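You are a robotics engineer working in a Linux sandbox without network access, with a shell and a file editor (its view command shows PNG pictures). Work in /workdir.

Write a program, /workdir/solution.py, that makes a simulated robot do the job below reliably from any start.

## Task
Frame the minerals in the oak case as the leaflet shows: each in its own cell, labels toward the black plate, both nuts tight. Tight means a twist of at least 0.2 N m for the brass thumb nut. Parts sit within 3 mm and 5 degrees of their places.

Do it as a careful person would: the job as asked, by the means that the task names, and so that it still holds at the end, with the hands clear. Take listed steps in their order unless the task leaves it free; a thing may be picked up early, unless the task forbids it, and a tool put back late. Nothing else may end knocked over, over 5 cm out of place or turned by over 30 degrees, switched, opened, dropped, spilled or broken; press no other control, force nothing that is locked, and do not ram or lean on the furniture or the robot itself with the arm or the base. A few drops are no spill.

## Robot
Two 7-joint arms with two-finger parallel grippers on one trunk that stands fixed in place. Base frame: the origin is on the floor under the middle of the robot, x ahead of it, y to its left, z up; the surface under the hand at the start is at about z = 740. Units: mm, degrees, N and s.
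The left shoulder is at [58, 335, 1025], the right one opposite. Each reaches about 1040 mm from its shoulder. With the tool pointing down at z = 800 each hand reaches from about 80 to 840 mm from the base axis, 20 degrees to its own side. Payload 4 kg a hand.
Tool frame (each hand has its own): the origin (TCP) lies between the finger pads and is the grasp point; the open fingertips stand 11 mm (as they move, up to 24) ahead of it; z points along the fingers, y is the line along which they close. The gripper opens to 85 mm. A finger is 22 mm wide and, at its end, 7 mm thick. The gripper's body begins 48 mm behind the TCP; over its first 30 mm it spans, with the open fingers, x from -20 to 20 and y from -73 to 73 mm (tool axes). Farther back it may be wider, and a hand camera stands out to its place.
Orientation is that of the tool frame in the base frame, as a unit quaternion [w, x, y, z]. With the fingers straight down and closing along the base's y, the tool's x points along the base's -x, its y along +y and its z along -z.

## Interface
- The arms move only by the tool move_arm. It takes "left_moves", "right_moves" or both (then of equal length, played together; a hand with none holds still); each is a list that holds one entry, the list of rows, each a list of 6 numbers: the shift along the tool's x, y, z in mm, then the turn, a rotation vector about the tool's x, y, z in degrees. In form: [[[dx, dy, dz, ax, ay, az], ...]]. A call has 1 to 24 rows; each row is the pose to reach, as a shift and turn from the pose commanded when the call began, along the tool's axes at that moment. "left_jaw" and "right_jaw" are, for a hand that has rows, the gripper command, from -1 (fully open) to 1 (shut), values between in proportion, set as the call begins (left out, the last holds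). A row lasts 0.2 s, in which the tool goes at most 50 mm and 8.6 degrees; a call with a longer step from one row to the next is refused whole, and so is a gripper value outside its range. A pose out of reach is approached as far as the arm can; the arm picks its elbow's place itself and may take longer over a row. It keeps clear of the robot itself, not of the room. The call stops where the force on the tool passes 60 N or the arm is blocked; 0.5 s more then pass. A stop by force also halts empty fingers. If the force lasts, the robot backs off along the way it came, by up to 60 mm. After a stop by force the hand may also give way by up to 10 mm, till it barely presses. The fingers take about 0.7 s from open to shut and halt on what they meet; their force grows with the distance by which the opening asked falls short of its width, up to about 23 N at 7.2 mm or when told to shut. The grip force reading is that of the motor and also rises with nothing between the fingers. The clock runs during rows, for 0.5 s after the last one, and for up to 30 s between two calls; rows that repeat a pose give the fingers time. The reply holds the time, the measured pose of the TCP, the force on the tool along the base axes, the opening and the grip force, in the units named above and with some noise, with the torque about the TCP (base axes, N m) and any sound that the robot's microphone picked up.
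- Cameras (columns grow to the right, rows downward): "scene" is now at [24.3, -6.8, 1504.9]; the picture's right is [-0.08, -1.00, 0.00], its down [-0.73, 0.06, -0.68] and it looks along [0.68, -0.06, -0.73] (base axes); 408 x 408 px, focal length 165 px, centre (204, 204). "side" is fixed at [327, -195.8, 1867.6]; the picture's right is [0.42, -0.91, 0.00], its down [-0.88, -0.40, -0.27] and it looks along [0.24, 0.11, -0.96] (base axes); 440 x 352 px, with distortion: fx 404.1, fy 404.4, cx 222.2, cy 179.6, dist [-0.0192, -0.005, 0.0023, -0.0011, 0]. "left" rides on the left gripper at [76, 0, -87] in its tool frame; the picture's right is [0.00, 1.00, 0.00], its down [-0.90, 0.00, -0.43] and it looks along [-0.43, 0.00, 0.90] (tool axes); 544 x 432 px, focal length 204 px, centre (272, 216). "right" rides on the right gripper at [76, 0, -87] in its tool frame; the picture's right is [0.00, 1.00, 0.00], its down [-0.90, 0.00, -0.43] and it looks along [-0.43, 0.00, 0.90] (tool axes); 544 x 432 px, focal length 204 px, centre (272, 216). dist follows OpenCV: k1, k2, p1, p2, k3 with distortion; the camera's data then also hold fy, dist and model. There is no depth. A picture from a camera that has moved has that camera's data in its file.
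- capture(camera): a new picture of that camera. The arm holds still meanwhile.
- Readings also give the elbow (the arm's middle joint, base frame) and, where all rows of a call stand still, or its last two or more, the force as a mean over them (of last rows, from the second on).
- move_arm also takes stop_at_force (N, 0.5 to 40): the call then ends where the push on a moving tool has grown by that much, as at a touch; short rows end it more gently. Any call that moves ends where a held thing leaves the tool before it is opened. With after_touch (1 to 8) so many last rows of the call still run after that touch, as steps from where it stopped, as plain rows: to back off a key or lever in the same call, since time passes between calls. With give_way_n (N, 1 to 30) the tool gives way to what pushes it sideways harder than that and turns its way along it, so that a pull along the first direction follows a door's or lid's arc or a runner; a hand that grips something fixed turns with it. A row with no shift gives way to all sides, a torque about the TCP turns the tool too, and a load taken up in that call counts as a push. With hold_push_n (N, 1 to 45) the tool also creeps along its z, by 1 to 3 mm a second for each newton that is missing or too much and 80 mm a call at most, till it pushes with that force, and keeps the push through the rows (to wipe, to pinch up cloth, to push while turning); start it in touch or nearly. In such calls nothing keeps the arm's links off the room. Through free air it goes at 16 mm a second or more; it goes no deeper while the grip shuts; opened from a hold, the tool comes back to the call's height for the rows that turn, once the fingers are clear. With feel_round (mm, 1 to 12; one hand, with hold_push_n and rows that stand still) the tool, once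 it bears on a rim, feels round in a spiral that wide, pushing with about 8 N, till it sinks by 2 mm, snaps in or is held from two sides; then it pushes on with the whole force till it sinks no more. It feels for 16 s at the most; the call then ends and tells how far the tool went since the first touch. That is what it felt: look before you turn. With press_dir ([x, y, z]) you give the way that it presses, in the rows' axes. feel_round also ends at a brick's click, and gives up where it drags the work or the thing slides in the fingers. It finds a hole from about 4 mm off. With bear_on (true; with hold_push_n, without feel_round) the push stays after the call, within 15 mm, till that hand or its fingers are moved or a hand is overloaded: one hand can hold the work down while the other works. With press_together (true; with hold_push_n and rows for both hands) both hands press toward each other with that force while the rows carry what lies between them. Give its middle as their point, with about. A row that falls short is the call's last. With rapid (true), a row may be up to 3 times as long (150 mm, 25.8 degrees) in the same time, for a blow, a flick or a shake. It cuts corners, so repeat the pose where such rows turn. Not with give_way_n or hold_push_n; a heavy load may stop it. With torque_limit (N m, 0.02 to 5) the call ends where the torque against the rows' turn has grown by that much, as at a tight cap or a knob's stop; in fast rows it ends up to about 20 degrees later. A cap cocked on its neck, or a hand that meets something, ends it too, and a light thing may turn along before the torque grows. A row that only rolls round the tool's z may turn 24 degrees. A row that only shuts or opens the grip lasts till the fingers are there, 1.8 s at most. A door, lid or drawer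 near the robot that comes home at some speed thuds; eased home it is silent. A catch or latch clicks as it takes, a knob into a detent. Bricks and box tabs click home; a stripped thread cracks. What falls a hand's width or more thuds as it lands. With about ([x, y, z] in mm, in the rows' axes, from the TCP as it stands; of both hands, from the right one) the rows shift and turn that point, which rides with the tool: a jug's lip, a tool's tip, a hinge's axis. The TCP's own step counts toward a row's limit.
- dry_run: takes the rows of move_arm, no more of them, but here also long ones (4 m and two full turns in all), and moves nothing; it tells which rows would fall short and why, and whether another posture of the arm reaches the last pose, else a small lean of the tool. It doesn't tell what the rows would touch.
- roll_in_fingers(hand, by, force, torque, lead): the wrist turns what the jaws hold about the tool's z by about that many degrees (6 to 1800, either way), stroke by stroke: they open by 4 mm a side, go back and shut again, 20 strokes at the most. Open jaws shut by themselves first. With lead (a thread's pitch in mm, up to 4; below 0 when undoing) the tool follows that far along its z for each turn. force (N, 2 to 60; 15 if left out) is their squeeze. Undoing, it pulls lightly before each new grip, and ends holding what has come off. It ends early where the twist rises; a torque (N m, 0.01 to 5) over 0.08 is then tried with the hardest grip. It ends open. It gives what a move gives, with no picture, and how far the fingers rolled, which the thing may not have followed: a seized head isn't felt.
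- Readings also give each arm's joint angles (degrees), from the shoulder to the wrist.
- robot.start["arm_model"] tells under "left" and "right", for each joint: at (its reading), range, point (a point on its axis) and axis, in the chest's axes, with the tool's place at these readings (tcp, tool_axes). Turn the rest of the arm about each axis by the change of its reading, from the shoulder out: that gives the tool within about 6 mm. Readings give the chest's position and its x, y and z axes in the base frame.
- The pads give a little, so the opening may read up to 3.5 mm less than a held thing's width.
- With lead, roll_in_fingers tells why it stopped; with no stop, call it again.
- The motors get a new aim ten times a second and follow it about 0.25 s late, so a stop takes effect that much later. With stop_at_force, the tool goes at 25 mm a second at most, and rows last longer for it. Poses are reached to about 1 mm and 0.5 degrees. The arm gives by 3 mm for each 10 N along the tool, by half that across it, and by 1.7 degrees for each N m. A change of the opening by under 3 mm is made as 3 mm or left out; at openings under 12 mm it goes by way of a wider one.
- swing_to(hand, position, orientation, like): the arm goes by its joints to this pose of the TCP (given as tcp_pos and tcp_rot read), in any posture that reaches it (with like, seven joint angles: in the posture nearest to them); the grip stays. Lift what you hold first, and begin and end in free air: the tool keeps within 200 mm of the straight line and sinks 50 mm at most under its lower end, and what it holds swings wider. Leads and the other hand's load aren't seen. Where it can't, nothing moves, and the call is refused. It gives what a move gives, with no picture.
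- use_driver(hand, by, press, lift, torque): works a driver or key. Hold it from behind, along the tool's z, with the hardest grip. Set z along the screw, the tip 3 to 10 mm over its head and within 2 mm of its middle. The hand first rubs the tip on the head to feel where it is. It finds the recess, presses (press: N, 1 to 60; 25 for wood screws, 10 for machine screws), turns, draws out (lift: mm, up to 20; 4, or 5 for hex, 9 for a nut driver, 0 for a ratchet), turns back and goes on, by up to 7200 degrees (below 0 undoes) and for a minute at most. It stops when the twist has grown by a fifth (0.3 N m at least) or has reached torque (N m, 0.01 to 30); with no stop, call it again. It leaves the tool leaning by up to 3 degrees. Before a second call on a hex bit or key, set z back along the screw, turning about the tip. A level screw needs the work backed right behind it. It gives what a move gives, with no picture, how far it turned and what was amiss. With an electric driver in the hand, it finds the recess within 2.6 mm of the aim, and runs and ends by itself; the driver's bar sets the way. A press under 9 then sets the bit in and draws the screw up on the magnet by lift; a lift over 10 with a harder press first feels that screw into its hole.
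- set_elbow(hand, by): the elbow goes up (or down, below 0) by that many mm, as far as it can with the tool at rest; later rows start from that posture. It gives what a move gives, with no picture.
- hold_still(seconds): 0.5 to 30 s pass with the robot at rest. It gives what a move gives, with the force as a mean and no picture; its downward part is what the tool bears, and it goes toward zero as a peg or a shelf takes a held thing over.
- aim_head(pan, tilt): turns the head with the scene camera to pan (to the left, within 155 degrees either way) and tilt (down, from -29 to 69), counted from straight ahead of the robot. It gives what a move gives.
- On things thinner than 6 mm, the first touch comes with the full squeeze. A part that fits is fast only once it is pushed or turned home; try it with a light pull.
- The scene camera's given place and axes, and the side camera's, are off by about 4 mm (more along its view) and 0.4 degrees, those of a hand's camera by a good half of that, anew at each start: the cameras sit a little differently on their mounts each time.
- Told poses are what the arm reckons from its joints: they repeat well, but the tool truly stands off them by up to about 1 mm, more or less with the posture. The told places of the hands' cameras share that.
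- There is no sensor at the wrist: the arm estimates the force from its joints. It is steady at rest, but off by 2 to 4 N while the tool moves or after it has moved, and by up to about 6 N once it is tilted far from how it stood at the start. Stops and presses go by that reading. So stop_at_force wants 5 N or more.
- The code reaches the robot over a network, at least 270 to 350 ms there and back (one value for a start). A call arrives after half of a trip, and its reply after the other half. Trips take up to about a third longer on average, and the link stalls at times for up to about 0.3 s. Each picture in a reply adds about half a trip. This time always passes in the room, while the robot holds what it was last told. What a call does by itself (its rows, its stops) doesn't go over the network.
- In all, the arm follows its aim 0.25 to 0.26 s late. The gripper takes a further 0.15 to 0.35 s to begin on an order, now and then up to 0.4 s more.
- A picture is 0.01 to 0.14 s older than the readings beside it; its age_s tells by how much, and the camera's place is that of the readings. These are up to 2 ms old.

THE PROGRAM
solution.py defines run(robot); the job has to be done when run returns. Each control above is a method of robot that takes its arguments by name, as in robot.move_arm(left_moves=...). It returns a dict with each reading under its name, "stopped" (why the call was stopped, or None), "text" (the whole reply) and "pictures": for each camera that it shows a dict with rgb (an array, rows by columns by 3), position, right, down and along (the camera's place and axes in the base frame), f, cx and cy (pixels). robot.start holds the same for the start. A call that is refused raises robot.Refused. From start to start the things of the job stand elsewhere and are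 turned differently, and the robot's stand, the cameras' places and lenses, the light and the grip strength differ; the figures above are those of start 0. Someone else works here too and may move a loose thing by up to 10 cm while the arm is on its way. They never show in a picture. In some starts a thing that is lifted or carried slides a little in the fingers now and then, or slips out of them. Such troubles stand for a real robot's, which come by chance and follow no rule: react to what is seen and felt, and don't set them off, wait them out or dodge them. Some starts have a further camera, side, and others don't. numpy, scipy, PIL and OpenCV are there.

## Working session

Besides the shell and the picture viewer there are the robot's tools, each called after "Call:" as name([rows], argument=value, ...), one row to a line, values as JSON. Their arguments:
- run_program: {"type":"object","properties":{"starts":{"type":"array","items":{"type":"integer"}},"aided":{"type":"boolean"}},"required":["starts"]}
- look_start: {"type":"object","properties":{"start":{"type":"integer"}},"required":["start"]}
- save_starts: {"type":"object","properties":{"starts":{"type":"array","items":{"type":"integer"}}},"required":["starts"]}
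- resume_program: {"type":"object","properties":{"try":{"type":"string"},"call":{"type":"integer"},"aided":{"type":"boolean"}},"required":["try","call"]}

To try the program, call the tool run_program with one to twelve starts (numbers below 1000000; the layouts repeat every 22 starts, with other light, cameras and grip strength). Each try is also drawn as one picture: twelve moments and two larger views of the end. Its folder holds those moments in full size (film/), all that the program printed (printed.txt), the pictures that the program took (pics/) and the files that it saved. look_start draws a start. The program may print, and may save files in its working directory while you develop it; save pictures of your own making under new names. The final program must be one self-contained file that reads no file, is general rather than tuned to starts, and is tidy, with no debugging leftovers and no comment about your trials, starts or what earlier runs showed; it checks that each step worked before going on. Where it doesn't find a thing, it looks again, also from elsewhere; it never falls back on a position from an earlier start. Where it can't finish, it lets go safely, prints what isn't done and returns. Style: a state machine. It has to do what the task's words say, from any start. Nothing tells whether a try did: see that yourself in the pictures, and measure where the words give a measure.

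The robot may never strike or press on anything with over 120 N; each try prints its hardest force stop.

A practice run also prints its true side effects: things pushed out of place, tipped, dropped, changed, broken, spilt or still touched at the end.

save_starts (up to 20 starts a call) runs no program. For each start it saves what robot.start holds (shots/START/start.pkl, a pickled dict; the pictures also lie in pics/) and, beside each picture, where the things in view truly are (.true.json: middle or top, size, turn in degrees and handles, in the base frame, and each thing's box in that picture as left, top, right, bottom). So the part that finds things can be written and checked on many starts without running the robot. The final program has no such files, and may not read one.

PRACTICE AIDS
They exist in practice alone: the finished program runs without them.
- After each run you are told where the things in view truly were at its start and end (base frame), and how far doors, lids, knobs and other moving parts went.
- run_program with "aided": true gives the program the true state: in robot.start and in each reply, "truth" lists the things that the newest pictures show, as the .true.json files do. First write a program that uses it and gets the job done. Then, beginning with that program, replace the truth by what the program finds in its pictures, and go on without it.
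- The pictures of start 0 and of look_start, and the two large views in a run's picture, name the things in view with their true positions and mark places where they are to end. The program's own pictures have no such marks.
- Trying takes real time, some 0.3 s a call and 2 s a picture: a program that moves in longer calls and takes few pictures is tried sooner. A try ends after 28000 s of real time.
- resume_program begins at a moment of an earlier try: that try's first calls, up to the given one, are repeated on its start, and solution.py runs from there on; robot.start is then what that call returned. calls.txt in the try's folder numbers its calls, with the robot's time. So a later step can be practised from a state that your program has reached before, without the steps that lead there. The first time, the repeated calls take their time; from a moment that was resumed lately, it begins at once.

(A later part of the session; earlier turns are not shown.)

```bash
cd /workdir && cat src/d_arm.py src/f_plan.py
```

```text
# ----------------------------------------------------------------------------
# The arms
# ----------------------------------------------------------------------------

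DOWN = pose(rx=180)          # fingers down, the camera on the far side
FULLY_OPEN = 85.0
MOST_ROWS, MOST_TURN = 24, 31.0          # in one call
LEFTMOST = 345.0             # of a hand that looks round or rests: a wall may stand just beyond the shoulder
ALL_JOINTS, ELBOW_ON_TOP = [0, 1, 2, 3, 4, 5, 6], [0, 1, 3, 4, 5, 6]


class Chain:
    """An arm's joints, after the model that the robot tells."""

    def __init__(self, model, chest):
        self.at, self.limits = np.array(model["at"]), np.array(model["range"])
        self.points = apply(chest, model["point"])
        self.axes = np.array(model["axis"]) @ chest[:3, :3].T
        self.axes /= norm(self.axes, axis=1, keepdims=True)
        self.tool = chest @ frame(model["tool_axes"], model["tcp"])
        self.shoulder, elbow, wrist = self.points[1::2]
        self.wrist = apply(inv(self.tool), wrist)
        self.length = norm(elbow - self.shoulder) + norm(wrist - elbow)

    def slack(self, tool):
        """How much farther the arm could stretch than this pose needs."""
        return self.length - norm(apply(tool, self.wrist) - self.shoulder)

    def within_reach(self, tool, slack=15.0):
        """The pose, drawn in toward the shoulder if it is too far out."""
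        inward = (self.shoulder - apply(tool, self.wrist)) * (1, 1, 0)
        return pose(*inward / norm(inward) * 1.1 * max(0.0, slack - self.slack(tool))) @ tool

    def forward(self, joints):
        T, points, axes = np.eye(4), [], []
        for point, axis, turn in zip(self.points, self.axes, joints - self.at):
            points.append(apply(T, point))
            axes.append(T[:3, :3] @ axis)
            T = T @ about(point, axis * turn)
        return T @ self.tool, np.array(points), np.array(axes)

    def follow(self, tool, joints, free):
        """The joint angles that reach a pose with the least turning of the free ones, or None."""
        joints = np.array(joints, float)
        for _ in range(40):
            T, points, axes = self.forward(joints)
            miss = np.r_[tool[:3, 3] - T[:3, 3], 5 * six(tool @ inv(T))[3:]]
            if norm(miss) < 0.5:
                room = np.minimum(joints - self.limits[:, 0], self.limits[:, 1] - joints)
                return joints if room.min() > 4 and room[6] > 15 else None
            slopes = np.c_[np.radians(np.cross(axes, T[:3, 3] - points)), 5 * axes][free].T
            step = np.linalg.solve(slopes.T @ slopes + 0.02 * np.eye(len(free)), slopes.T @ miss)
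            joints[free] += step * min(1, 20 / np.abs(step).max())
            joints[3] = max(joints[3], 3)
        return None

    def posture(self, tool):
        """The joint angles that reach a pose with the elbow on top, or None."""
        ahead = apply(tool, self.wrist) - self.shoulder
        bearing = self.axes[0, 2] * np.degrees(np.arctan2(ahead[1], ahead[0]))
        return self.follow(tool, [bearing, 45, 0, 70, 0, 60, 0], ELBOW_ON_TOP)

    def can_go(self, start, end):
        """Whether the joints can follow the straight way between two poses, and the elbow won't drift out to the wall."""
        steady = drifting = self.posture(start)
        for tool in way_between(start, end):
            if steady is not None:
                steady, drifting = self.follow(tool, steady, ELBOW_ON_TOP), self.follow(tool, drifting, ALL_JOINTS)
            if steady is None or drifting is None or abs(steady[5]) < 15:
                return False
            if self.elbow_y(drifting) > max(self.elbow_y(steady) + 20, LEFTMOST + 60):
                return False
        return True

    def elbow_y(self, joints):
        return self.forward(joints)[1][3, 1]


class Slipped(Exception):
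    """The part has left the fingers."""


class Arm:
    """One arm with its gripper and camera."""

    def __init__(self, robot, side):
        self.robot, self.side, self.sign = robot, side, 1 if side == "left" else -1
        start = robot.start
        self.chain = Chain(start["arm_model"][side], frame(start["chest axes"], start["chest position"]))
        self.faults = 0 * LIKELY_FAULTS
        self.gripped = None      # the width of what the fingers hold
        self.read(start)
        self.mount = inv(self.tool) @ camera_pose(start["pictures"][side])

    def true_tool(self, told, joints):
        return self.chain.forward(joints + self.faults[:7])[0] @ inv(self.chain.forward(joints)[0]) @ told

    def read(self, reply):
        w, x, y, z = reply[self.side + "_tcp_rot"]
        told = pose(*reply[self.side + "_tcp_pos"], *Rotation.from_quat([x, y, z, w]).as_rotvec(degrees=True))
        self.joints = np.array(reply[self.side + "_joint angles"])
        self.tool = self.true_tool(told, self.joints)
        self.opening = reply[self.side + "_gripper_width"]
        self.elbow = np.array(reply[self.side + "_elbow"])
        self.stopped = reply["stopped"]
        if self.gripped and self.opening < self.gripped / 2:
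            self.gripped = None
            raise Slipped

    def play(self, rows, opening=None, **options):
        if opening is not None:
            options[self.side + "_jaw"] = float(np.clip(1 - 2 * opening / FULLY_OPEN, -1, 1))
        options[self.side + "_moves"] = [np.asarray(rows, float).tolist()]
        self.read(self.robot.move_arm(**options))

    def move(self, target, step=30.0, rest=0, **options):
        """Goes straight to a pose in rows of at most step mm, and rests there for some rows."""
        way = six(inv(self.tool) @ target)
        count = int(np.ceil(max(norm(way[:3]) / step, norm(way[3:]) / min(8.0, step / 3), 1)))
        calls = int(np.ceil(max(count / (MOST_ROWS - rest), norm(way[3:]) / MOST_TURN)))
        count, done = int(np.ceil(count / calls)), np.eye(4)
        for call in range(calls):
            poses = [pose(*way * (call + min(1, (i + 1) / count)) / calls) for i in range(count + rest)]
            self.play([six(inv(done) @ T) for T in poses], **options)
            done = poses[-1]
            if self.stopped:
                return
            if norm(way[3:]) > MOST_TURN:
                self.keep_elbow_up()

    def keep_elbow_up(self):
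        """A long turn of the hand swings the elbow out, toward the walls."""
        across = unit(np.cross(apply(self.tool, self.chain.wrist) - self.chain.shoulder, Z))
        if abs((self.elbow - self.chain.shoulder) @ across) > 35:
            with contextlib.suppress(self.robot.Refused):
                self.read(self.robot.set_elbow(hand=self.side, by=150))

    def settle(self, target, marks, tolerance):
        """Comes down on a pose anew, with a shake against the joints' friction, till the marks stand over their places."""
        up = target[:3, :3].T @ Z
        lift, shake = np.r_[3 * up, 0, 0, 0], np.r_[0, 0, 0, 1.2 * up]
        for attempt in range(6):
            way = six(inv(self.tool) @ target) * (0.6 if attempt else 1.0)
            self.play([way + lift + shake] * 2 + [way + lift] * 2 + [way] * 4)
            if norm((apply(self.tool, marks) - apply(target, marks))[:, :2], axis=1).max() < tolerance:
                return

    def jaws(self, opening):
        self.play(np.zeros((5, 6)), opening)

    def is_at(self, target):
        return max(gap(self.tool, target)) < 8

    def try_swing(self, target, **options):
        x, y, z, w = Rotation.from_matrix(target[:3, :3]).as_quat()
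        with contextlib.suppress(self.robot.Refused):
            self.read(self.robot.swing_to(hand=self.side, position=target[:3, 3].tolist(), orientation=[w, x, y, z], **options))

    def swing(self, target):
        """Goes to a pose through free air by the joints, with the elbow on top: at once or in stages. Failing that, as it can."""
        for tool in [target, *way_between(self.tool, target)[2::2]]:
            joints = self.chain.posture(tool)
            if joints is not None:
                self.try_swing(tool, like=joints.tolist())
            if self.is_at(target):
                return
        if not self.stopped:
            self.move(target, rest=2)
        if not self.is_at(target):
            self.try_swing(target)

    def go(self, target):
        """Goes to a pose through free air, straight if the joints can follow."""
        if self.chain.can_go(self.tool, target):
            self.move(target, rest=2)
        if not self.is_at(target):
            self.swing(target)

    def roll(self, by, torque):
        """Turns a nut with the fingers. Returns how far they went, and whether the twist rose to the torque."""
        reply = self.robot.roll_in_fingers(hand=self.side, by=by, force=15, torque=torque, lead=float(np.sign(by)) * PITCH)
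        self.read(reply)
        return abs(reply["fingers rolled"]), "twist" in (self.stopped or "")

    def look(self):
        picture, joints = self.robot.capture(camera=self.side)["pictures"][self.side], self.joints

        def reckon():
            tool = self.true_tool(camera_pose(picture) @ inv(self.mount), joints)
            return tool, tool @ self.mount @ pose(*self.faults[7:])

        view = View(picture, reckon, self.opening)
        self.tool = view.tool
        return view


def camera_pose(picture):
    return frame([picture["right"], picture["down"], picture["along"]], picture["position"])


# ----------------------------------------------------------------------------
# Grips
# ----------------------------------------------------------------------------

# hand: the tool's pose in the part's frame. tilt: how far the part is tipped as the fingers shut on it.
# width: between the pads. opening: on the way to the part.
Grip = namedtuple("Grip", "cost hand tilt width opening")
# turns: those that leave the part the same. guides: the heights above its place at which it meets something narrow.
# marks: the points that meet it, and aim: how near their places they must be. sinks: how far past a guide
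# it has to get. play: how far it may shift and turn in the fingers. grips: those that put it into the case.
# tumbled: its shapes when it has fallen, and rescues: what makes the grips for that.
Kind = namedtuple("Kind", "shape turns guides marks aim sinks play grips tumbled rescues")

FROM_SIDE = pose(ry=90) @ pose(rz=90)        # the hand comes from +x and shuts along z


def grip(at, pitch, width, opening, cost=0.0, tilt=0.0, pivot=0.0):
    """The fingers come down the z axis of the frame at, as far as its origin, and shut along its y.

    They lean away from the camera by pitch, and sideways by tilt about a point at the height pivot.
    """
    hand = at @ pose(z=11 * np.sin(np.radians(abs(pitch))), ry=-pitch) @ DOWN @ pose(z=-fingertip(width))
    return Grip(cost + abs(pitch) / 10, hand, about(apply(at, pivot * Z), tilt * at[:3, 0]), width, opening)


def divider_grips(spots, pitches):
    """Deep grips near the middle come first."""
    return [grip(pose(0, y, depth, rz=90), pitch, 4, 18, abs(y) / 20 + depth + abs(tilt) / 2, tilt, 8 - depth)
            for (y, depth), pitch, tilt in itertools.product(spots, pitches, (0, 4, -4, 7, -7))]


def divider_rescues(half):
    """By its faces while it stands, and by its long edges while it lies."""
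    spots = [y for y in (0, 20, -20, 35, -35, 50, -50, 78, -78, 100, -100) if abs(y) < half]
    for y, pitch, tilt, depth, opening in itertools.product(spots, range(-45, 46, 15), range(-16, 17, 8), (5, 11), (32, 16)):
        cost = abs(y) / 15 + abs(tilt) / 3 + depth / 3 - opening / 8
        yield grip(pose(0, y, depth, rz=90), pitch, 4, opening, cost, tilt, 5)
    for y, turn, pitch, tilt, past, opening in itertools.product(spots, (0, 180), range(-36, 37, 12), range(-40, 41, 8), (4, 0), (34, 28)):
        depth = 2 + past + 9 * np.sin(np.radians(abs(tilt)))
        cost = 12 + abs(abs(y) - 30) / 15 + abs(tilt) / 6 - past / 2 - opening / 3
        yield grip(pose(-depth, y, DIVIDER_HEIGHT / 2) @ FROM_SIDE @ pose(rz=turn), pitch, DIVIDER_HEIGHT, opening, cost, tilt, depth)


def divider_pushes(y, z):
    """The shut fingers on the floor at a point beside a divider that lies flat."""
    for turn, pitch, tilt, aside in itertools.product(range(0, 360, 90), range(-30, 31, 10), range(-24, 25, 12), (0, 4, -4)):
        yield grip(pose(-2, y, z + aside) @ FROM_SIDE @ pose(rz=turn), pitch, 0, 0, abs(tilt) / 4 + abs(aside) / 2, tilt)


def specimen_rescues():
    """By its stone, by two edges of its tile, or by the tile's faces."""
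    for turn in range(0, 360, 90):
        width = 23 if turn % 180 == 0 else 27
        for pitch, room in itertools.product(range(-60, 61, 15), (16, 9)):
            at = pose(STONE_X, 0, TILE_HEIGHT + 2.5, rz=turn) @ pose(pitch / 12)
            yield grip(at, pitch, width, width + room, width / 3 - room / 2)
        for angle, opening in itertools.product(range(-180, 180, 15), (70, 63)):
            yield grip(pose(z=TILE_HEIGHT / 2, rz=turn) @ pose(ry=angle) @ pose(z=-4), 0, 2 * TILE_HALF, opening, 22 - opening / 4)
        for flip, pitch, tilt in itertools.product((0, 180), (0, 20, -20), range(-30, 31, 15)):
            at = pose(rz=turn) @ pose(TILE_HALF - (10 if turn else 7), 0, TILE_HEIGHT / 2) @ FROM_SIDE @ pose(rz=flip)
            yield grip(at, pitch, TILE_HEIGHT, 24, abs(tilt) / 6 + abs(pitch) / 10, tilt, 5)


def front_rescues():
    for y, turn, pitch in itertools.product((0, 30, -30), (90, 270), range(-30, 41, 10)):
        yield grip(pose(67, y, 5, rz=turn), pitch, 14, 30, abs(y) / 10)


def nut_rescues():
    for turn, angle, opening, (aside, past) in itertools.product(range(0, 45, 15), range(-180, 180, 15), (42, 33), ((0, 5), (4, 3), (-4, 3))):
        at = pose(z=9.5, rz=turn) @ pose(ry=angle) @ pose(aside, 0, -past)
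        yield grip(at, 0, 2 * NUT_RADIUS, opening, 15 - past - opening / 4)


LONG = Kind(LONG_DIVIDER, (0, 180), (RIM - FLOOR,),
            [(0, -LONG_HALF, 0), (0, LONG_HALF, 0)], 0.5, 2.3, (0.7, 0.5, 0.5, 5, 0.3, 0.5),
            divider_grips(((0, 3.5), (-12, 3.5), (12, 3.5), (0, 8)), range(15, 46, 5)),
            (LONG_DIVIDER, LYING_LONG), functools.partial(divider_rescues, LONG_HALF))
SHORT = Kind(SHORT_DIVIDER, (0, 180), (RIM - FLOOR,),
             [(0, -SHORT_HALF, 0), (0, SHORT_HALF, 0)], 0.4, 2.3, (0.7, 0.1, 0, 5, 0.3, 0.5),
             divider_grips(((-17, 3.5), (-18, 8), (-26, 9.6)), range(25, 51, 5)),
             (SHORT_DIVIDER, LYING_SHORT), functools.partial(divider_rescues, SHORT_HALF))
SPECIMEN = Kind(TILE, (0,), (RIM - FLOOR, DIVIDER_HEIGHT),
                [(-TILE_HALF, -TILE_HALF, 0), (TILE_HALF, TILE_HALF, 0)], 0.6, 5.0, (1.5, 1.5, 0.4, 1, 1, 5),
                [grip(pose(STONE_X, 0, TILE_HEIGHT + 2.5, rz=turn), pitch, 23, 38, turn / 90)
                 for turn in (0, 180) for pitch in range(-30, 41, 5)],
                (TUMBLED_TILE,), specimen_rescues)
GLAZED = Kind(FRONT, (0, 180), (STUD_TOP - RIM,),
              [(0, -STUD_Y, 0), (0, STUD_Y, 0)], 0.55, 2.3, (1, 1, 1, 3, 2, 0.5),
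              [grip(pose(x, 0, 5, rz=90), pitch, 14, 30) for x in (-67, 67) for pitch in range(20, 41, 5)],
              (FRONT,), front_rescues)
THUMB_NUT = Kind(NUT, range(0, 360, 45), (STUD_TOP - RIM - FRONT_HEIGHT,),
                 [(0, 0, 0)], 0.3, 2.5, (1, 1, 0, 0, 0, 0),
                 [grip(pose(z=4.5), pitch, 2 * NUT_RADIUS, 44) for pitch in range(0, 41, 10)],
                 (TUMBLED_NUT,), nut_rescues)


# ----------------------------------------------------------------------------
# Choosing a hand, a grip and a place
# ----------------------------------------------------------------------------

CARRY_HEIGHT = STUD_TOP + 12          # of a carried part's underside above the board
LEAST_SLACK = 7.0
STAND_OFF = 55.0                      # how far back along its fingers a hand begins to reach for a fallen part
PUSH_GAP = 10.0                       # between the fingers and a part that they are about to push
MEETING = (480.0, -30.0, 160.0)       # where one hand passes a part to the other; the height is above the board


class Plan(namedtuple("Plan", "cost arm grip start place")):
    """How a part gets from its start to a place."""

    @property
    def pick(self):
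        return self.start @ self.grip.tilt @ self.grip.hand

    @property
    def put(self):
        return self.place @ self.grip.hand


def easiest_first(plans):
    return sorted(plans, key=lambda plan: plan.cost)


def hand_boxes(opening):
    """The gripper, its camera and the wrist, in the tool frame."""
    return np.array([*gripper_boxes(opening), ((38, -25, -120), (95, 25, -78)), ((-45, -45, -320), (45, 45, -140))])


@functools.cache
def hand_points(opening):
    """Points all over the hand, closer together on its small parts."""
    points = []
    for low, high in hand_boxes(opening):
        step = 6 if low[2] > -130 else 13
        grid = np.stack(np.meshgrid(*(np.linspace(a, b, int((b - a) / step) + 2) for a, b in zip(low, high))), -1)
        points.append(grid[((grid == low) | (grid == high)).any(-1)])
    return np.concatenate(points)


def is_clear(tool, opening, floor, obstacles, margin=1.5):
    """Whether the hand stays above the floor and out of the obstacles."""
    points = apply(tool, hand_points(opening))
    return points[:, 2].min() > floor + margin and not inside(points, obstacles, margin).any()


def drawn_clear(arm, tool, obstacles):
    """The pose, drawn toward the robot's middle till the arm reaches it and the open hand is well clear."""
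    for _ in range(20):
        if arm.chain.posture(tool) is not None and is_clear(tool, FULLY_OPEN, 0, obstacles, 10):
            break
        tool = pose(*20 * unit(MEETING[:2] - tool[:2, 3])) @ tool
    return tool


def can_back_off(arm, tool, opening, floor, obstacles):
    """Whether the arm reaches the pose, and the way from it back along the fingers is free."""
    return (all(is_clear(backed(tool, share * STAND_OFF), opening, floor, obstacles) for share in (0, 0.4, 1))
            and all(arm.chain.posture(T) is not None for T in (tool, backed(tool, STAND_OFF))))


def best_plan(arms, kind, grips, start, place, board, obstacles):
    """The easiest way to take a level part from the start to the place, or None."""
    starts, places = ([T @ pose(rz=turn) for turn in kind.turns] for T in (start, place))
    options = []
    for arm, choice in itertools.product(arms, grips):
        slack = arm.chain.slack
        for start in starts:
            pick = start @ choice.tilt @ choice.hand
            room = min(slack(pick), slack(raised(pick, 40)))
            if room < LEAST_SLACK or slack(pick) < slack(start @ choice.hand) - 1e-6:
                continue
            for place in places:
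                put, high = place @ choice.hand, at_height(place, board + CARRY_HEIGHT) @ choice.hand
                least = min(room, slack(put), slack(high))
                turning = abs(wrap(yaw_of(put) - yaw_of(pick))) / 400 + abs(yaw_of(put)) / 2000
                if least > LEAST_SLACK:
                    cost = choice.cost + max(0.0, 40 - least) / 12 - least / 1000 + turning
                    options.append(Plan(cost, arm, choice, start, place))
    for plan in easiest_first(options):
        if (is_clear(plan.pick, plan.grip.opening, board, obstacles) and is_clear(plan.put, plan.grip.width + 5, board, obstacles)
                and all(plan.arm.chain.posture(tool) is not None for tool in (plan.pick, plan.put))):
            return plan
    return None


def free_places(shape, yaws, bench, obstacles, room):
    """Level poses on the board that leave so much room all round the shape."""
    low, high = shape.corners().min(0), shape.corners().max(0)
    ground = list(itertools.product(*(np.linspace(a, b, int((b - a) / 20) + 2) for a, b in zip(low[:2], high[:2])), [4]))
    spots = np.array(list(itertools.product(range(-105, 181, 15), range(-495, 496, 15), [0])))
    solids = [(T, [(np.min(boxes, (0, 1)), np.max(boxes, (0, 1)))]) for T, boxes in obstacles]
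    for yaw in yaws:
        points = spots[:, None] + apply(pose(rz=yaw), ground)
        for spot in spots[on_board(points, room).all(1) & ~inside(apply(bench, points), solids, room).any(1)]:
            yield bench @ pose(*spot, rz=yaw)


def set_down_pose(shape, choice):
    """How a part is held as it is let go over a floor at zero: tipped no more than keeps the hand off that floor."""
    axis, points = unit(np.cross(Z, choice.hand[:3, :3] @ (Z - X / 100))), hand_points(choice.opening)
    for tip in range(0, 181, 5):
        T = about(np.zeros(3), tip * axis)
        tool = T @ choice.hand
        part, hand = apply(T, shape.corners())[:, 2].min(), (points @ tool[2, :3]).min() + tool[2, 3] - 2
        if lean_of(tool @ DOWN) < 71 and hand > part - 5:
            break
    return raised(T, -min(part, hand))


def holds_edgewise(choice):
    """Whether this grip holds a divider with a finger under it, so that it can't be stood on the board."""
    return choice.width == DIVIDER_HEIGHT


def ways_to_reach(arms, grips, starts, bench, obstacles):
    """The plans, the easiest first and with no place yet, that bring a hand to a part that lies any way up."""
    options = []
    for choice, start, arm in itertools.product(grips, starts, arms):
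        plan = Plan(choice.cost, arm, choice, start, None)
        lean = lean_of(plan.pick @ DOWN)
        room = lean < 62 and min(arm.chain.slack(plan.pick), arm.chain.slack(backed(plan.pick, STAND_OFF)))
        if room > LEAST_SLACK:
            options.append(plan._replace(cost=choice.cost + lean / 10 + max(0.0, 40 - room) / 12 - room / 1000))
    board = (bench, [BOARD - [20 * Z, 3 * Z]])
    return (plan for plan in easiest_first(options)
            if can_back_off(plan.arm, plan.pick, plan.grip.opening, bench[2, 3] - BOARD_THICKNESS - 3, [board, *obstacles]))


def rescue_picks(arms, kind, start, bench, obstacles):
    """The ways to take hold of a fallen part; those that can set it down upright come first."""
    grips = []
    for choice in kind.rescues():
        tip = 0 if kind.shape in FEET else lean_of(set_down_pose(kind.shape, choice))
        grips.append(choice._replace(cost=choice.cost + tip / 5 + 5 * (tip > 45)))
    return ways_to_reach(arms, grips, [start @ pose(rz=turn) for turn in kind.turns], bench, obstacles)


def push_plan(arms, kind, start, bench, obstacles):
    """The way to push a divider along the floor to where it can be gripped, or else to where it has more room; or None."""
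    middle, corners = DIVIDER_HEIGHT / 2 * Z, kind.shape.corners()
    flat = pose(*apply(start, middle)[:2], apply(start, corners)[:, 2].min() + 2, rz=yaw_of(start @ pose(rz=90)) - 90)
    flat = flat @ pose(ry=-90) @ pose(*-middle)
    outline, options = apply(start, kind.tumbled[-1].rows[::3, :3]), []
    roomy = [choice._replace(opening=choice.opening + 6) for choice in kind.rescues()
             if holds_edgewise(choice) and choice.opening > 30 and np.allclose(choice.tilt, np.eye(4))]
    for way in (Y, -Y, Z, -Z):
        _, y, z = middle - way * (np.ptp(corners, axis=0) / 2 + PUSH_GAP + 8)
        plans = [plan for arm in arms for plan in itertools.islice(ways_to_reach([arm], divider_pushes(y, z), [flat], bench, obstacles), 80)]
        for distance in range(12, 360, 12):
            shift = pose(*distance * flat[:3, :3] @ way)
            points, lying = apply(shift, outline), shift @ flat
            plans = [plan for plan in plans if plan.arm.chain.slack(shift @ plan.pick) > LEAST_SLACK
                     and is_clear(shift @ plan.pick, 0, 0, obstacles)]
            if not plans or inside(points, obstacles, -1.5).any() or not on_board(apply(inv(bench), points)).all():
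                break
            gripping = next((2 * plan.cost for plan in ways_to_reach(arms, roomy, [raised(lying, 1)], bench, obstacles)), 70)
            room = sum(1 - inside(points, obstacles, margin).mean() for margin in (5, 15, 30))
            reach = min(40, max(arm.chain.slack(pose(*lying[:3, 3]) @ DOWN) for arm in arms))
            options.append(plans[0]._replace(place=lying, cost=plans[0].cost + distance / 20 + gripping - 10 * room - reach / 5))
    return next(iter(easiest_first(options)), None)


def to_free_place(plan, kind, bench, obstacles):
    """The plan with a free place on the board that is near its start and suits the arm, or None."""
    held, pick, chain = set_down_pose(kind.shape, plan.grip), plan.pick, plan.arm.chain
    for room in (25, 10):
        options = []
        for place in free_places(kind.shape, range(0, 360, 30), bench, obstacles, room):
            put = place @ held @ plan.grip.hand
            slack = min(map(chain.slack, (put, raised(put, CARRY_HEIGHT), backed(put, STAND_OFF))))
            if slack > LEAST_SLACK:
                distance, angle = gap(pick, put)
                cost = (distance + gap(place, bench)[0]) / 120 + angle / 60 + max(0.0, 60 - min(slack, chain.slack(place @ DOWN))) / 15
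                options.append(plan._replace(cost=cost, place=place @ held))
        reached = (option for option in easiest_first(options)[:1500]
                   if can_back_off(plan.arm, option.put, plan.grip.opening + 10, bench[2, 3] - 10, obstacles))
        best = list(itertools.islice(reached, 100))
        if best:
            straight = (option for option in best if chain.can_go(raised(pick, CARRY_HEIGHT), raised(option.put, CARRY_HEIGHT)))
            return next(straight, best[0])
    return None


def to_meeting(plan, board):
    """The plan with a place in the air at which the part is upright and the hand comes from its own side, or None."""
    pointing = np.degrees(np.arctan2(plan.grip.hand[1, 2], plan.grip.hand[0, 2]))
    for bearing in (70, 90, 50):
        option = plan._replace(place=raised(pose(*MEETING, rz=-plan.arm.sign * bearing - pointing), board))
        if can_back_off(plan.arm, option.put, plan.grip.opening, board, []):
            return option
    return None
```

```bash
cd /workdir && head -c 29000 src/g_job.py
```

```text
# ----------------------------------------------------------------------------
# The job: each state is a method that returns the next state
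# ----------------------------------------------------------------------------

BOARD_TOP = 749.0            # the work board's top, till the cameras have measured it
LOOKOUTS = ((470, 110, 1020, 30), (470, 400, 1020, 30), (600, 260, 980, 25), (380, 0, 1000, 35))
LOOKOUT_SHIFTS = ((0, 0, 0), (-40, 50, -30), (40, -50, -40), (-60, -30, 20))
TRAVEL = 125.0               # how far above its grip a hand swings about
MOST_TRIES, MOST_AIMS, MOST_MISSES = 16, 3, 3
TRIALS = [(0, 0), *((1.3, turn) for turn in (90, 270, 0, 180, 45, 225, 135, 315)), *((2.8, turn) for turn in range(0, 360, 45))]
SEATING_TWIST, TIGHT_TWIST, FIRM_TWIST = 0.1, 0.22, 0.3

# A part is fitted into the case or set aside on the board. After a fall it is rescued to the board,
# passed to the other hand, or pushed to where there is room for the fingers. A nut found on its stud is tightened.
Errand = enum.Enum("Errand", "FIT ASIDE RESCUE PASS PUSH TIGHTEN")


class Stuck(Exception):
    """The job can't go on."""


class Part:
    def __init__(self, name, kind, goal):
        self.name, self.kind = name, kind
        self.goal = goal         # its place in the case's frame
        self.pose = None         # where it was last, while it is loose
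        self.seen, self.done, self.tries = False, False, 0


def parts_in_order():
    return [Part("long divider", LONG, pose(z=FLOOR)),
            *(Part("short divider", SHORT, pose(y=y, z=FLOOR, rz=90)) for y in SLOT_YS),
            *(Part(name, SPECIMEN, pose(*cell, FLOOR)) for name, cell in zip(STONES, CELLS)),
            Part("glazed front", GLAZED, pose(z=RIM)),
            *(Part("thumb nut", THUMB_NUT, pose(y=y, z=RIM + FRONT_HEIGHT)) for y in (STUD_Y, -STUD_Y))]


def identify(parts, poses, views):
    """Gives each part of one kind its pose, or None: by where it was last, and by its stone or else its turn."""
    if parts[0].kind is SPECIMEN:
        unlike = unlike_stones(views, poses, [STONES[part.name] for part in parts])
    else:
        unlike = 0.01 * np.subtract.outer(range(len(poses)), range(len(parts)))
    stayed = np.reshape([part.pose is not None and gap(part.pose, T)[0] < 25 for T in poses for part in parts], unlike.shape)
    cost = np.minimum(unlike, 0.6) ** 2 - 0.1 * stayed
    found = {j: poses[i] for i, j in zip(*linear_sum_assignment(cost)) if cost[i, j] < 0.35}
    return [found.get(j) for j in range(len(parts))]


class Job:
    def __init__(self, robot):
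        self.robot = robot
        self.arms = [Arm(robot, "right"), Arm(robot, "left")]
        self.parts = parts_in_order()
        self.board, self.case = BOARD_TOP, None
        self.surveys, self.misses = 0, 0
        self.views = []          # of the last survey
        self.bench = None        # the board's frame: where the case stood at first
        self.surroundings = []   # the leaflet, and what may be beside the board
        self.stands = []         # that the dividers came in
        self.part = self.plan = self.errand = self.arm = None
        self.seat = None         # where the part in hand goes, in the case's frame
        self.held = None         # its pose in the tool frame
        self.aims = 0
        self.lost_at = []        # the poses at which the part was lost or looked for in vain since it was last held
        self.bad_picks = []      # the tool's poses at which a grasp has failed
        self.doubts = []

    def run(self):
        state = self.survey
        while state:
            try:
                state = state()
            except Slipped:
                print(f"The {self.part.name} slipped out of the fingers.")
                self.part.pose, self.held = self.arm.tool @ self.held, None
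                state = self.recover
            except Exception as trouble:
                print("Stopped:", trouble)
                state = self.report if state == self.withdraw else self.withdraw

    # ---- Finding things ----

    def survey(self):
        """Looks over the bench with the empty hands and finds the case."""
        dx, dy, dz = LOOKOUT_SHIFTS[self.surveys % len(LOOKOUT_SHIFTS)]
        self.surveys += 1
        self.views = []
        for arm in self.arms:
            if self.held is None or arm is not self.plan.arm:
                self.use(arm)
                if arm.opening < FULLY_OPEN - 5:
                    arm.jaws(FULLY_OPEN)
                for x, y, z, pitch in LOOKOUTS:
                    arm.swing(pose(x + dx, min(arm.sign * y + dy, LEFTMOST), z + dz, ry=-pitch) @ DOWN)
                    self.views.append(arm.look())
        if not self.lost_at and not self.search_case(self.views):
            return self.look_again("the case")
        if self.held is not None:
            return self.carry
        return self.calibrate if self.bench is None else self.find_parts

    def calibrate(self):
        """Measures the faults of the arms and their cameras on the case's rim."""
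        views = list(self.views)
        for arm in self.arms[::-1]:
            self.use(arm)
            for yaw, lean in ((0, 0), (80, 0), (80, 25), (0, 30), (-80, 25), (-80, 0)):
                arm.swing(self.over_case(arm, yaw, lean))
                views.append(arm.look())
        case = calibrate(self.arms, views, CASE, self.case)
        if agreement(views, CASE, case) < 0.85:
            for arm in self.arms:
                arm.faults = 0 * LIKELY_FAULTS
            return self.look_again("the case's rim")
        self.case = self.bench = case @ pose(rz=180 * plate_faces_away(views, case))
        self.board = case[2, 3]
        self.surroundings = [(self.bench, LEAFLET), *((self.bench, [box]) for box in BESIDE_BOARD)]
        return self.find_parts

    def find_parts(self):
        """Finds the parts that still lie loose."""
        taken = [(self.case, CASE.boxes), *self.surroundings]
        for kind, period in ((GLAZED, 180), (LONG, 180), (SHORT, 180), (SPECIMEN, 360), (THUMB_NUT, 1)):
            parts = [part for part in self.parts if part.kind is kind and not part.done]
            if not parts:
                continue
            poses = search(self.views, kind.shape, self.bench, period, len(parts), taken)
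            taken += [(T, kind.shape.boxes) for T in poses]
            poses = [T for T in poses if not self.was_lost_at(T)]
            poses.sort(key=lambda T: (inv(self.case) @ T)[int(kind is SHORT), 3])
            for part, T in zip(parts, identify(parts, poses, self.views)):
                if T is not None and part.pose is None:
                    self.stands += [(T, [box]) for box in FEET.get(kind.shape, ())]
                part.seen = T is not None
                part.pose = T if part.seen else part.pose
        return self.choose

    def look_again(self, what):
        self.misses += 1
        if self.misses > MOST_MISSES:
            raise Stuck(f"can't find {what}")
        return self.survey

    def recover(self):
        """Takes the hand away from where the part should have been, to look for it anew."""
        self.lost_at.append(self.part.pose)
        self.rise()
        return self.survey

    def seek(self):
        """Looks closely, from several sides, where the part was last, and finds how it lies."""
        part = self.part
        for last in self.lost_at[:1] + self.lost_at[1:][-1:] or [part.pose]:
            spot = last[:2, 3] + LOOKOUT_SHIFTS[self.misses][:2]
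            views = self.look_round(spot)
            if part.kind is not THUMB_NUT and gap(last, self.case)[0] < 250 and self.sits_right(views):
                return self.tick_off
            found = self.find_fallen(views, spot)
            if found and norm(found[0].pose[:2, 3] - spot) > 50:
                spot = found[0].pose[:2, 3]
                found = self.find_fallen(self.look_round(spot), spot) + found
            for find in found:
                if find.share > 0.62 - 0.04 * self.misses:
                    part.pose, part.seen = find.pose, True
                    return self.choose
        return self.look_again("the " + part.name)

    # ---- Taking a part ----

    def choose(self):
        """Picks the next part, where it goes, and the hand and grip for that."""
        part = self.part = next((part for part in self.parts if not part.done), None)
        if part is None:
            return self.withdraw
        if not part.seen:
            return self.look_again("the " + part.name) if part.pose is None else self.seek
        part.tries += 1
        if part.tries > MOST_TRIES:
            raise Stuck(f"the {part.name} won't go in")
        self.case = at_height(self.case, self.board)
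        errand, plan = next((option for option in self.errands() if option[1]), (None, None))
        if plan is None:
            self.lost_at.append(part.pose)
            return self.look_again(f"a way to take the {part.name}")
        self.take_on(errand, plan)
        self.use(plan.arm)
        return self.approach if errand in (Errand.FIT, Errand.ASIDE) else self.approach_fallen

    def approach(self):
        """Looks at the part from above, and again from just over it."""
        arm, part, kind = self.arm, self.part, self.part.kind
        turn = inv(part.pose) @ self.plan.start
        others = self.obstacles()
        arm.swing(arm.chain.within_reach(raised(self.plan.pick, TRAVEL)))
        arm.jaws(self.plan.grip.opening)
        yaw = 3 * (kind is not THUMB_NUT)
        far = arm.look()
        seen, share = best_fit([far], kind.shape, part.pose, (3, 3, 0, 0, 0, yaw), blockers=others)
        if share < 0.6:
            return self.recover
        self.plan = self.plan._replace(start=seen @ turn)
        arm.move(arm.chain.within_reach(raised(self.plan.pick, 40), LEAST_SLACK / 2), rest=2)
        near = arm.look()
        seen, share = fit([near], kind.shape, seen, (1, 1, 0, 0, 0, yaw / 4), (3, 1.5), others)
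        if share < (0.75 if kind is THUMB_NUT else 0.5):
            return self.recover
        if kind is SPECIMEN and not self.recognise([far, near], seen):
            self.rise()
            return self.choose
        part.pose, self.plan = seen, self.plan._replace(start=seen @ turn)
        return self.grasp

    def approach_fallen(self):
        self.stand_off(self.plan)
        return self.push if self.errand is Errand.PUSH else self.grasp

    def push(self):
        """Feels for the floor beside a divider, and pushes the divider along just above it."""
        arm, plan = self.arm, self.plan
        way = (plan.place - plan.start)[:2, 3]
        arm.move(raised(plan.pick, -5), step=8, stop_at_force=6)
        if arm.tool[2, 3] < plan.pick[2, 3] + 3:
            arm.move(raised(arm.tool, 1.2), rest=1)
            arm.move(pose(*way + PUSH_GAP * unit(way)) @ arm.tool, step=20, stop_at_force=8)
        self.rise()
        self.part.pose, self.lost_at = plan.place, []
        return self.seek

    def grasp(self):
        """Goes down on the part and shuts the fingers."""
        arm, plan = self.arm, self.plan
        if not self.take_hold(plan, min(8.2, 0.5 + plan.grip.width / 3)):
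            return self.recover
        missed = (inv(arm.tool) @ plan.pick)[:3, 3]
        self.hold(pose(missed[0], 0, missed[2]) @ inv(plan.grip.hand))
        self.lost_at, self.aims, self.misses = [], 0, 0
        return self.tighten if self.errand is Errand.TIGHTEN else self.lift

    def lift(self):
        """Lifts the part clear, and away from the leaflet. A dark tile is measured first, while the bare board is behind it."""
        if self.part.kind is SPECIMEN and self.errand is Errand.FIT:
            self.see_part((4, 2, 1.5))
        x, y, _ = apply(inv(self.bench), self.plan.start[:3, 3])
        if x > 160 and abs(y) < 200 and self.errand is Errand.FIT:
            self.arm.move(raised(self.arm.tool, 15), step=5)
            self.arm.move(pose(*-30 * self.bench[:2, 0], 5) @ self.arm.tool, step=10)
        else:
            self.arm.move(raised(self.arm.tool, 25), step=5)
        return self.carry

    def carry(self):
        """Takes the part over everything to where the camera sees its place past it."""
        self.use(self.plan.arm)
        arm, reach = self.arm, self.arm.chain.within_reach
        if self.sag(arm.tool) > 0:
            arm.move(reach(raised(arm.tool, self.sag(arm.tool)), LEAST_SLACK / 2), step=15)
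        target = self.over_seat(self.part.kind.guides[0] + 45 if self.errand is Errand.FIT else 0)
        target = reach(raised(target, max(0, self.sag(target))), LEAST_SLACK)
        headroom = max(0, *map(self.sag, way_between(arm.tool, target)))
        if not arm.chain.can_go(arm.tool, target):
            headroom += 50 + (self.errand not in (Errand.FIT, Errand.ASIDE)) * np.abs(self.load()).max() / 2
        if headroom > 8:
            arm.move(reach(raised(arm.tool, headroom)))
            arm.go(reach(raised(target, headroom)))
        if not arm.stopped:
            arm.move(target, step=25, rest=2)
        if max(gap(arm.tool, target)) > 25:
            below = raised(arm.tool @ self.held, self.sag(arm.tool) - CARRY_HEIGHT)
            self.take_on(Errand.RESCUE, self.plan._replace(place=below))
        return {Errand.FIT: self.align, Errand.PASS: self.hand_over}.get(self.errand, self.set_aside)

    def hand_over(self):
        """The other hand takes a divider, which is held upright by its edges, by its faces."""
        giver, taker = sorted(self.arms, key=lambda arm: arm is not self.arm)
        in_the_way = (giver.tool, hand_boxes(self.plan.grip.opening) + [[-8], [8]])
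        plan = self.plan_rescue([taker], giver.tool @ self.held, [in_the_way])
        if plan:
            self.stand_off(plan)
        if plan and self.take_hold(plan, DIVIDER_HEIGHT):
            self.hold(None)
            giver.jaws(giver.opening + 14)
            taker.jaws(0)
            giver.move(backed(giver.tool, 2 * STAND_OFF), step=15)
            self.arm = taker
            self.take_on(Errand.RESCUE, plan)
            self.hold(inv(plan.grip.hand))
        else:
            self.take_on(Errand.RESCUE, self.plan_back())
        return self.carry

    # ---- Putting a part in ----

    def align(self):
        """Measures the case and the part in the fingers, and sets the one just over the other."""
        kind = self.part.kind
        if not self.see_both():
            return self.look_again("the case")
        target = self.over_seat(kind.guides[0] + 5)
        self.arm.move(target, step=15, rest=2, stop_at_force=15)
        if gap(self.arm.tool, target)[0] > 5:
            return self.draw_out
        if kind is GLAZED:
            self.see_part()
        else:
            self.see_both(close=True)
        return self.set_in if kind is SPECIMEN else self.start_nut if kind is THUMB_NUT else self.insert

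    def insert(self):
        """Works a divider into its slots, or the front over the studs, and lowers it onto its seat."""
        kind = self.part.kind
        self.arm.settle(self.over_seat(kind.guides[0] + 2), apply(self.held, kind.marks), kind.aim)
        return self.release if self.work_in(kind.guides[0]) and self.lower() else self.draw_out

    def set_in(self):
        """Feels a specimen past the rim and the dividers, down to the floor of its cell."""
        if all(self.feel_past(guide, 5) for guide in SPECIMEN.guides):
            self.arm.move(self.over_seat(-1.5), step=3, stop_at_force=6)
            if self.heights().mean() < 6:
                return self.release
        return self.draw_out

    def start_nut(self):
        """Feels the nut onto the tip of its stud."""
        return self.tighten if self.feel_past(THUMB_NUT.guides[0], len(TRIALS)) else self.draw_out

    def tighten(self):
        """Runs the nut down till the twist rises, and tightens it. One that binds too soon is turned back."""
        arm, turned = self.arm, 0.0
        least = 0.7 * 360 * (self.heights().mean() - 2) / PITCH
        self.part.pose = arm.tool @ self.held
        self.hold(None)
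        for _ in range(12):
            rolled, seated = arm.roll(1800, SEATING_TWIST)
            more, tight = arm.roll(90, TIGHT_TWIST) if seated else (0.0, False)
            turned += rolled + more
            if arm.stopped or turned > least + 3600:
                break
        if seated and turned >= least:
            if not tight:
                self.doubts.append("The fingers slid round a thumb nut, so it may not be tight.")
            arm.roll(150, FIRM_TWIST)
            self.rise()
            return self.tick_off
        for _ in range(seated * int(turned / 360 + 1)):
            arm.roll(-360, 2 * FIRM_TWIST)
        arm.jaws(self.plan.grip.opening)
        return self.recover

    def draw_out(self):
        """Lifts a part that didn't go in. One that may have shifted unseen is set down to be taken afresh."""
        kind = self.part.kind
        self.aims += 1
        if kind is SPECIMEN or kind is THUMB_NUT:
            self.arm.move(raised(self.arm.tool, self.sag(self.arm.tool) + 5), step=5)
        else:
            self.arm.move(self.over_seat(self.heights().max()), step=3)
            self.arm.move(self.over_seat(kind.guides[0] + 10), step=4)
        if kind is SPECIMEN or kind is THUMB_NUT or self.aims >= MOST_AIMS:
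            self.take_on(Errand.ASIDE, self.plan_back())
        return self.carry

    def set_aside(self):
        """Sets the part down on the board."""
        for _ in range(2):
            self.arm.move(self.over_seat(-2), step=4, stop_at_force=6)
            if self.arm.tool[2, 3] < self.over_seat(3)[2, 3]:
                break
        return self.release

    def release(self):
        arm, part = self.arm, self.part
        self.hold(None)
        arm.jaws(arm.opening + 8)
        if self.errand is Errand.FIT:
            return self.verify
        arm.jaws(self.plan.grip.opening + 6)
        arm.move(backed(arm.tool, STAND_OFF), step=6)
        self.rise()
        part.pose = self.plan.place
        return self.survey if self.errand is Errand.RESCUE else self.choose

    def verify(self):
        """Checks from above that the part sits in its place."""
        arm = self.arm
        self.rise()
        for shift in (0, -30):
            arm.move(pose(shift) @ arm.tool, rest=2)
            if self.sits_right([arm.look()]):
                return self.tick_off
        self.part.pose = self.case @ self.part.goal
        return self.recover

    def tick_off(self):
        self.part.done = True
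        self.lost_at, self.bad_picks, self.misses = [], [], 0
        return self.choose

    # ---- Ending ----

    def withdraw(self):
        """Puts back what a hand still holds, and takes both hands away."""
        if self.held is not None:
            self.take_on(Errand.ASIDE, self.plan_back())
            with contextlib.suppress(Slipped):
                self.carry()
                self.set_aside()
            self.release()
        if self.arm:
            self.rise()
        self.use(None)
        return self.report

    def report(self):
        left = [part.name for part in self.parts if not part.done]
        faults = self.doubts + ["Not done: " + ", ".join(left)] * bool(left)
        print("\n".join(faults) or "The case is filled and closed, and both nuts are tight.")

    # ---- Planning ----

    def other_parts(self):
        return [(self.case @ part.goal if part.done else part.pose, part.kind.shape.boxes + part.kind.shape.panes)
                for part in self.parts if part is not self.part and part.pose is not None]

    def obstacles(self):
        """Everything but the part in hand."""
        return [(self.case, CASE.boxes), *self.surroundings, *self.stands, *self.other_parts()]

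    def was_lost_at(self, T):
        return any(gap(T, other)[0] < 5 for other in self.lost_at)

    def errands(self):
        """What may be done with the part, the best first, each with its plan or None."""
        part, start = self.part, self.part.pose
        if lean_of(start) < 6 and abs(start[2, 3] - self.board) < 2.5 and not self.was_lost_at(start):
            part.pose = pose(*start[:2, 3], self.board, rz=yaw_of(start))
            yield Errand.FIT, self.plan_to_case(part.pose)
            yield Errand.ASIDE, self.plan_aside()
        on_stud = at_height(self.case @ part.goal, start[2, 3])
        if part.kind is THUMB_NUT and lean_of(start) < 15 and gap(start, on_stud)[0] < 4:
            yield Errand.TIGHTEN, self.plan_to_case(on_stud)
        plan = self.plan_rescue(self.arms, start)
        yield Errand.PASS if plan and holds_edgewise(plan.grip) else Errand.RESCUE, plan
        if part.kind.shape in FEET:
            yield Errand.PUSH, push_plan(self.arms, part.kind, start, self.bench, self.obstacles())

    def take_on(self, errand, plan):
        self.errand, self.plan = errand, plan
        self.seat = inv(self.case) @ plan.place

    def plan_to_case(self, start):
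        kind = self.part.kind
        grips = kind.grips[:1] if kind is THUMB_NUT else kind.grips
        return best_plan(self.arms, kind, grips, start, self.case @ self.part.goal, self.board, self.obstacles())

    def plan_aside(self):
        """The best way to a free spot from which the part can be taken to the case."""
        kind, obstacles, options = self.part.kind, self.obstacles(), []
        for place in free_places(kind.shape, [0], self.bench, obstacles, 25 if kind is THUMB_NUT else 14):
            second = self.plan_to_case(place)
            first = second and best_plan(self.arms, kind, kind.grips, self.part.pose, place, self.board, obstacles)
            if first:
                detour = gap(first.start, place)[0] + gap(place, second.place)[0]
                options.append(first._replace(cost=first.cost + second.cost + detour / 200))
        return next(iter(easiest_first(options)), None)

    def plan_rescue(self, arms, start, in_the_way=()):
        """A way to take a part that lies any way up to the board, or else to the other hand."""
        kind, obstacles = self.part.kind, self.obstacles()
        picks = (plan for plan in rescue_picks(arms, kind, start, self.bench, [*obstacles, *in_the_way])
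                 if all(max(gap(plan.pick, bad)) > 12 for bad in self.bad_picks))
        plans = (to_meeting(plan, self.board) if holds_edgewise(plan.grip) else to_free_place(plan, kind, self.bench, obstacles)
                 for plan in itertools.islice(picks, 30))
        return next(filter(None, plans), None)

    def plan_back(self):
        """A way to set the held part down: on a free spot, or where it was taken."""
        plan = self.plan
        free = not holds_edgewise(plan.grip) and to_free_place(plan, self.part.kind, self.bench, self.obstacles())
        return free or plan._replace(place=plan.start @ plan.grip.tilt)

    def over_case(self, arm, yaw, lean):
        """A pose that looks down on the case, leaning toward the shoulder as much more as the arm needs."""
        axis = np.cross(self.case[:3, 3] - arm.chain.shoulder, Z)
        upright = pose(*self.case[:3, 3], rz=wrap(yaw_of(self.case), 180) + yaw) @ pose(-45, 0, RIM + 115) @ DOWN
        for more in range(0, 45, 3):
            tool = about(apply(self.case, RIM * Z), axis / norm(axis) * (lean + more)) @ upright
            if arm.chain.slack(tool) > 20 and arm.chain.posture(tool) is not None:
                break
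        return tool

    def over_seat(self, height):
        """The tool's pose that holds the part so high over its seat."""
        return raised(self.case @ self.seat, height) @ inv(self.held)

    def load(self):
        """The held part's corners in the tool frame."""
        return apply(self.held, self.part.kind.shape.corners())

    def sag(self, tool):
        """How much higher the tool has to be for the hand and the held part to pass over everything."""
        return self.board + CARRY_HEIGHT - apply(tool, np.r_[self.load(), hand_points(self.plan.grip.width)])[:, 2].min()

    def heights(self):
        """How high the held part's marks stand over their seats."""
        return apply(inv(self.case @ self.seat) @ self.arm.tool @ self.held, self.part.kind.marks)[:, 2]

    # ---- Moving ----

    def use(self, arm):
        """Takes the other hand out of this one's way."""
        for other in self.arms:
            rest = pose(350, min(other.sign * 400, LEFTMOST), 1030) @ DOWN
            if other is not arm and gap(other.tool, rest)[0] > 10:
                other.swing(rest)
        self.arm = arm

    def rise(self):
        """Goes straight up to where the hand may swing."""
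        arm = self.arm
        lack = self.board + TRAVEL + 35 - arm.tool[2, 3]
        if lack > 60:
            arm.move(raised(arm.tool, 30), step=8)
            lack -= 30
        if lack > 0:
            arm.move(arm.chain.within_reach(raised(arm.tool, lack)), rest=2)

    def stand_off(self, plan):
        """Brings the hand from above to where it points at the part."""
        arm, start = plan.arm, backed(plan.pick, STAND_OFF)
        arm.swing(arm.chain.within_reach(at_height(start, max(start[2, 3] + 40, self.board + TRAVEL + 50))))
        arm.jaws(plan.grip.opening)
        arm.move(start, step=15, rest=2)

    def take_hold(self, plan, excess):
        """Goes in and shuts the fingers. Unless they find the part's width, or up to that much more, it lets go and draws back."""
        arm, width, start = plan.arm, plan.grip.width, plan.arm.tool
        arm.move(plan.pick, step=8, rest=1, stop_at_force=10)
        if gap(arm.tool, plan.pick)[0] < 4.5:
            arm.jaws(0)
            if -0.5 - width / 3 < arm.opening - width < excess:
                return True
            arm.jaws(plan.grip.opening)
        self.bad_picks.append(plan.pick)
        arm.move(start, step=8)
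        return False

    def hold(self, held):
        """Notes how the part lies in the fingers, or with None that they are about to let go."""
        self.held = held
        self.arm.gripped = None if held is None else self.plan.grip.width

    def feel_past(self, guide, trials):
        """Tries the part on a guide, farther and farther round the aim, till it sinks past it."""
        kind = self.part.kind
        for radius, turn in TRIALS[:trials]:
            offset = pose(*apply(pose(rz=turn), radius * X))
            aim = self.case @ offset @ inv(self.case) @ self.over_seat(guide + 4)
            self.arm.settle(aim, apply(self.held, kind.marks), kind.aim)
            self.arm.move(raised(self.arm.tool, -12), step=1.5, stop_at_force=5)
            if self.heights().mean() < guide - kind.sinks:
                self.seat = offset @ self.seat
                return True
            self.arm.move(raised(aim, 2), step=3)
        return False

    def lower(self):
        """Lowers the part gently, levelling it while its end still shows. Tells whether it got down to its seat."""
        if self.heights().mean() > 28:
            self.arm.move(self.over_seat(23), step=3, stop_at_force=6)
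            self.see_part()
        for near_enough in (2.5, 5.0, 9.0):
            self.arm.move(self.over_seat(-1.5), step=3, stop_at_force=6)
            if self.heights().mean() < near_enough:
                return True
            self.wiggle(0.8, 1)
        return False

    def work_in(self, guide):
        """Wiggles the part down past a guide. Where it catches it tips in the fingers, so both ends are watched."""
        for size in (0.8, 1.3):
            self.wiggle(size, self.heights().max() - guide + 3.5)
            self.see_part()
            before = self.heights()
            if before.max() < guide - self.part.kind.sinks:
                return True
            self.arm.move(raised(self.arm.tool, -3), step=3, stop_at_force=6, rest=1)
            self.see_part()
            both_sank = (before - self.heights()).min() > 1.5
            if self.heights().max() < guide - (1 if both_sank else 3.5):
                return True
            if np.ptp(self.heights()) > 12:
                break
        return False

    def wiggle(self, size, depth):
        shares = np.arange(1, 25) / 24
        steps = [pose(*size * np.array([1.5 * np.sin(3 * a), 1.2 * np.sin(2 * a)]), -depth * share, rz=size * 0.5 * np.sin(a))
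                 for share, a in zip(shares, 2 * np.pi * shares)]
        self.arm.play([six(self.held @ step @ inv(self.held)) for step in steps])

    # ---- Measuring ----

    def landmark(self):
        """What shows where the case is, and its height in the case's frame."""
        closed = any(part.done and part.kind is GLAZED for part in self.parts)
        return (FRONT, RIM) if closed else (CASE, 0.0)

    def look_round(self, spot):
        """Views of a spot on the board from several sides, by the nearer hand."""
        self.use(min(self.arms, key=lambda arm: norm(spot - arm.chain.shoulder[:2])))
        arm, views = self.arm, []
        ahead = spot - arm.chain.shou
```

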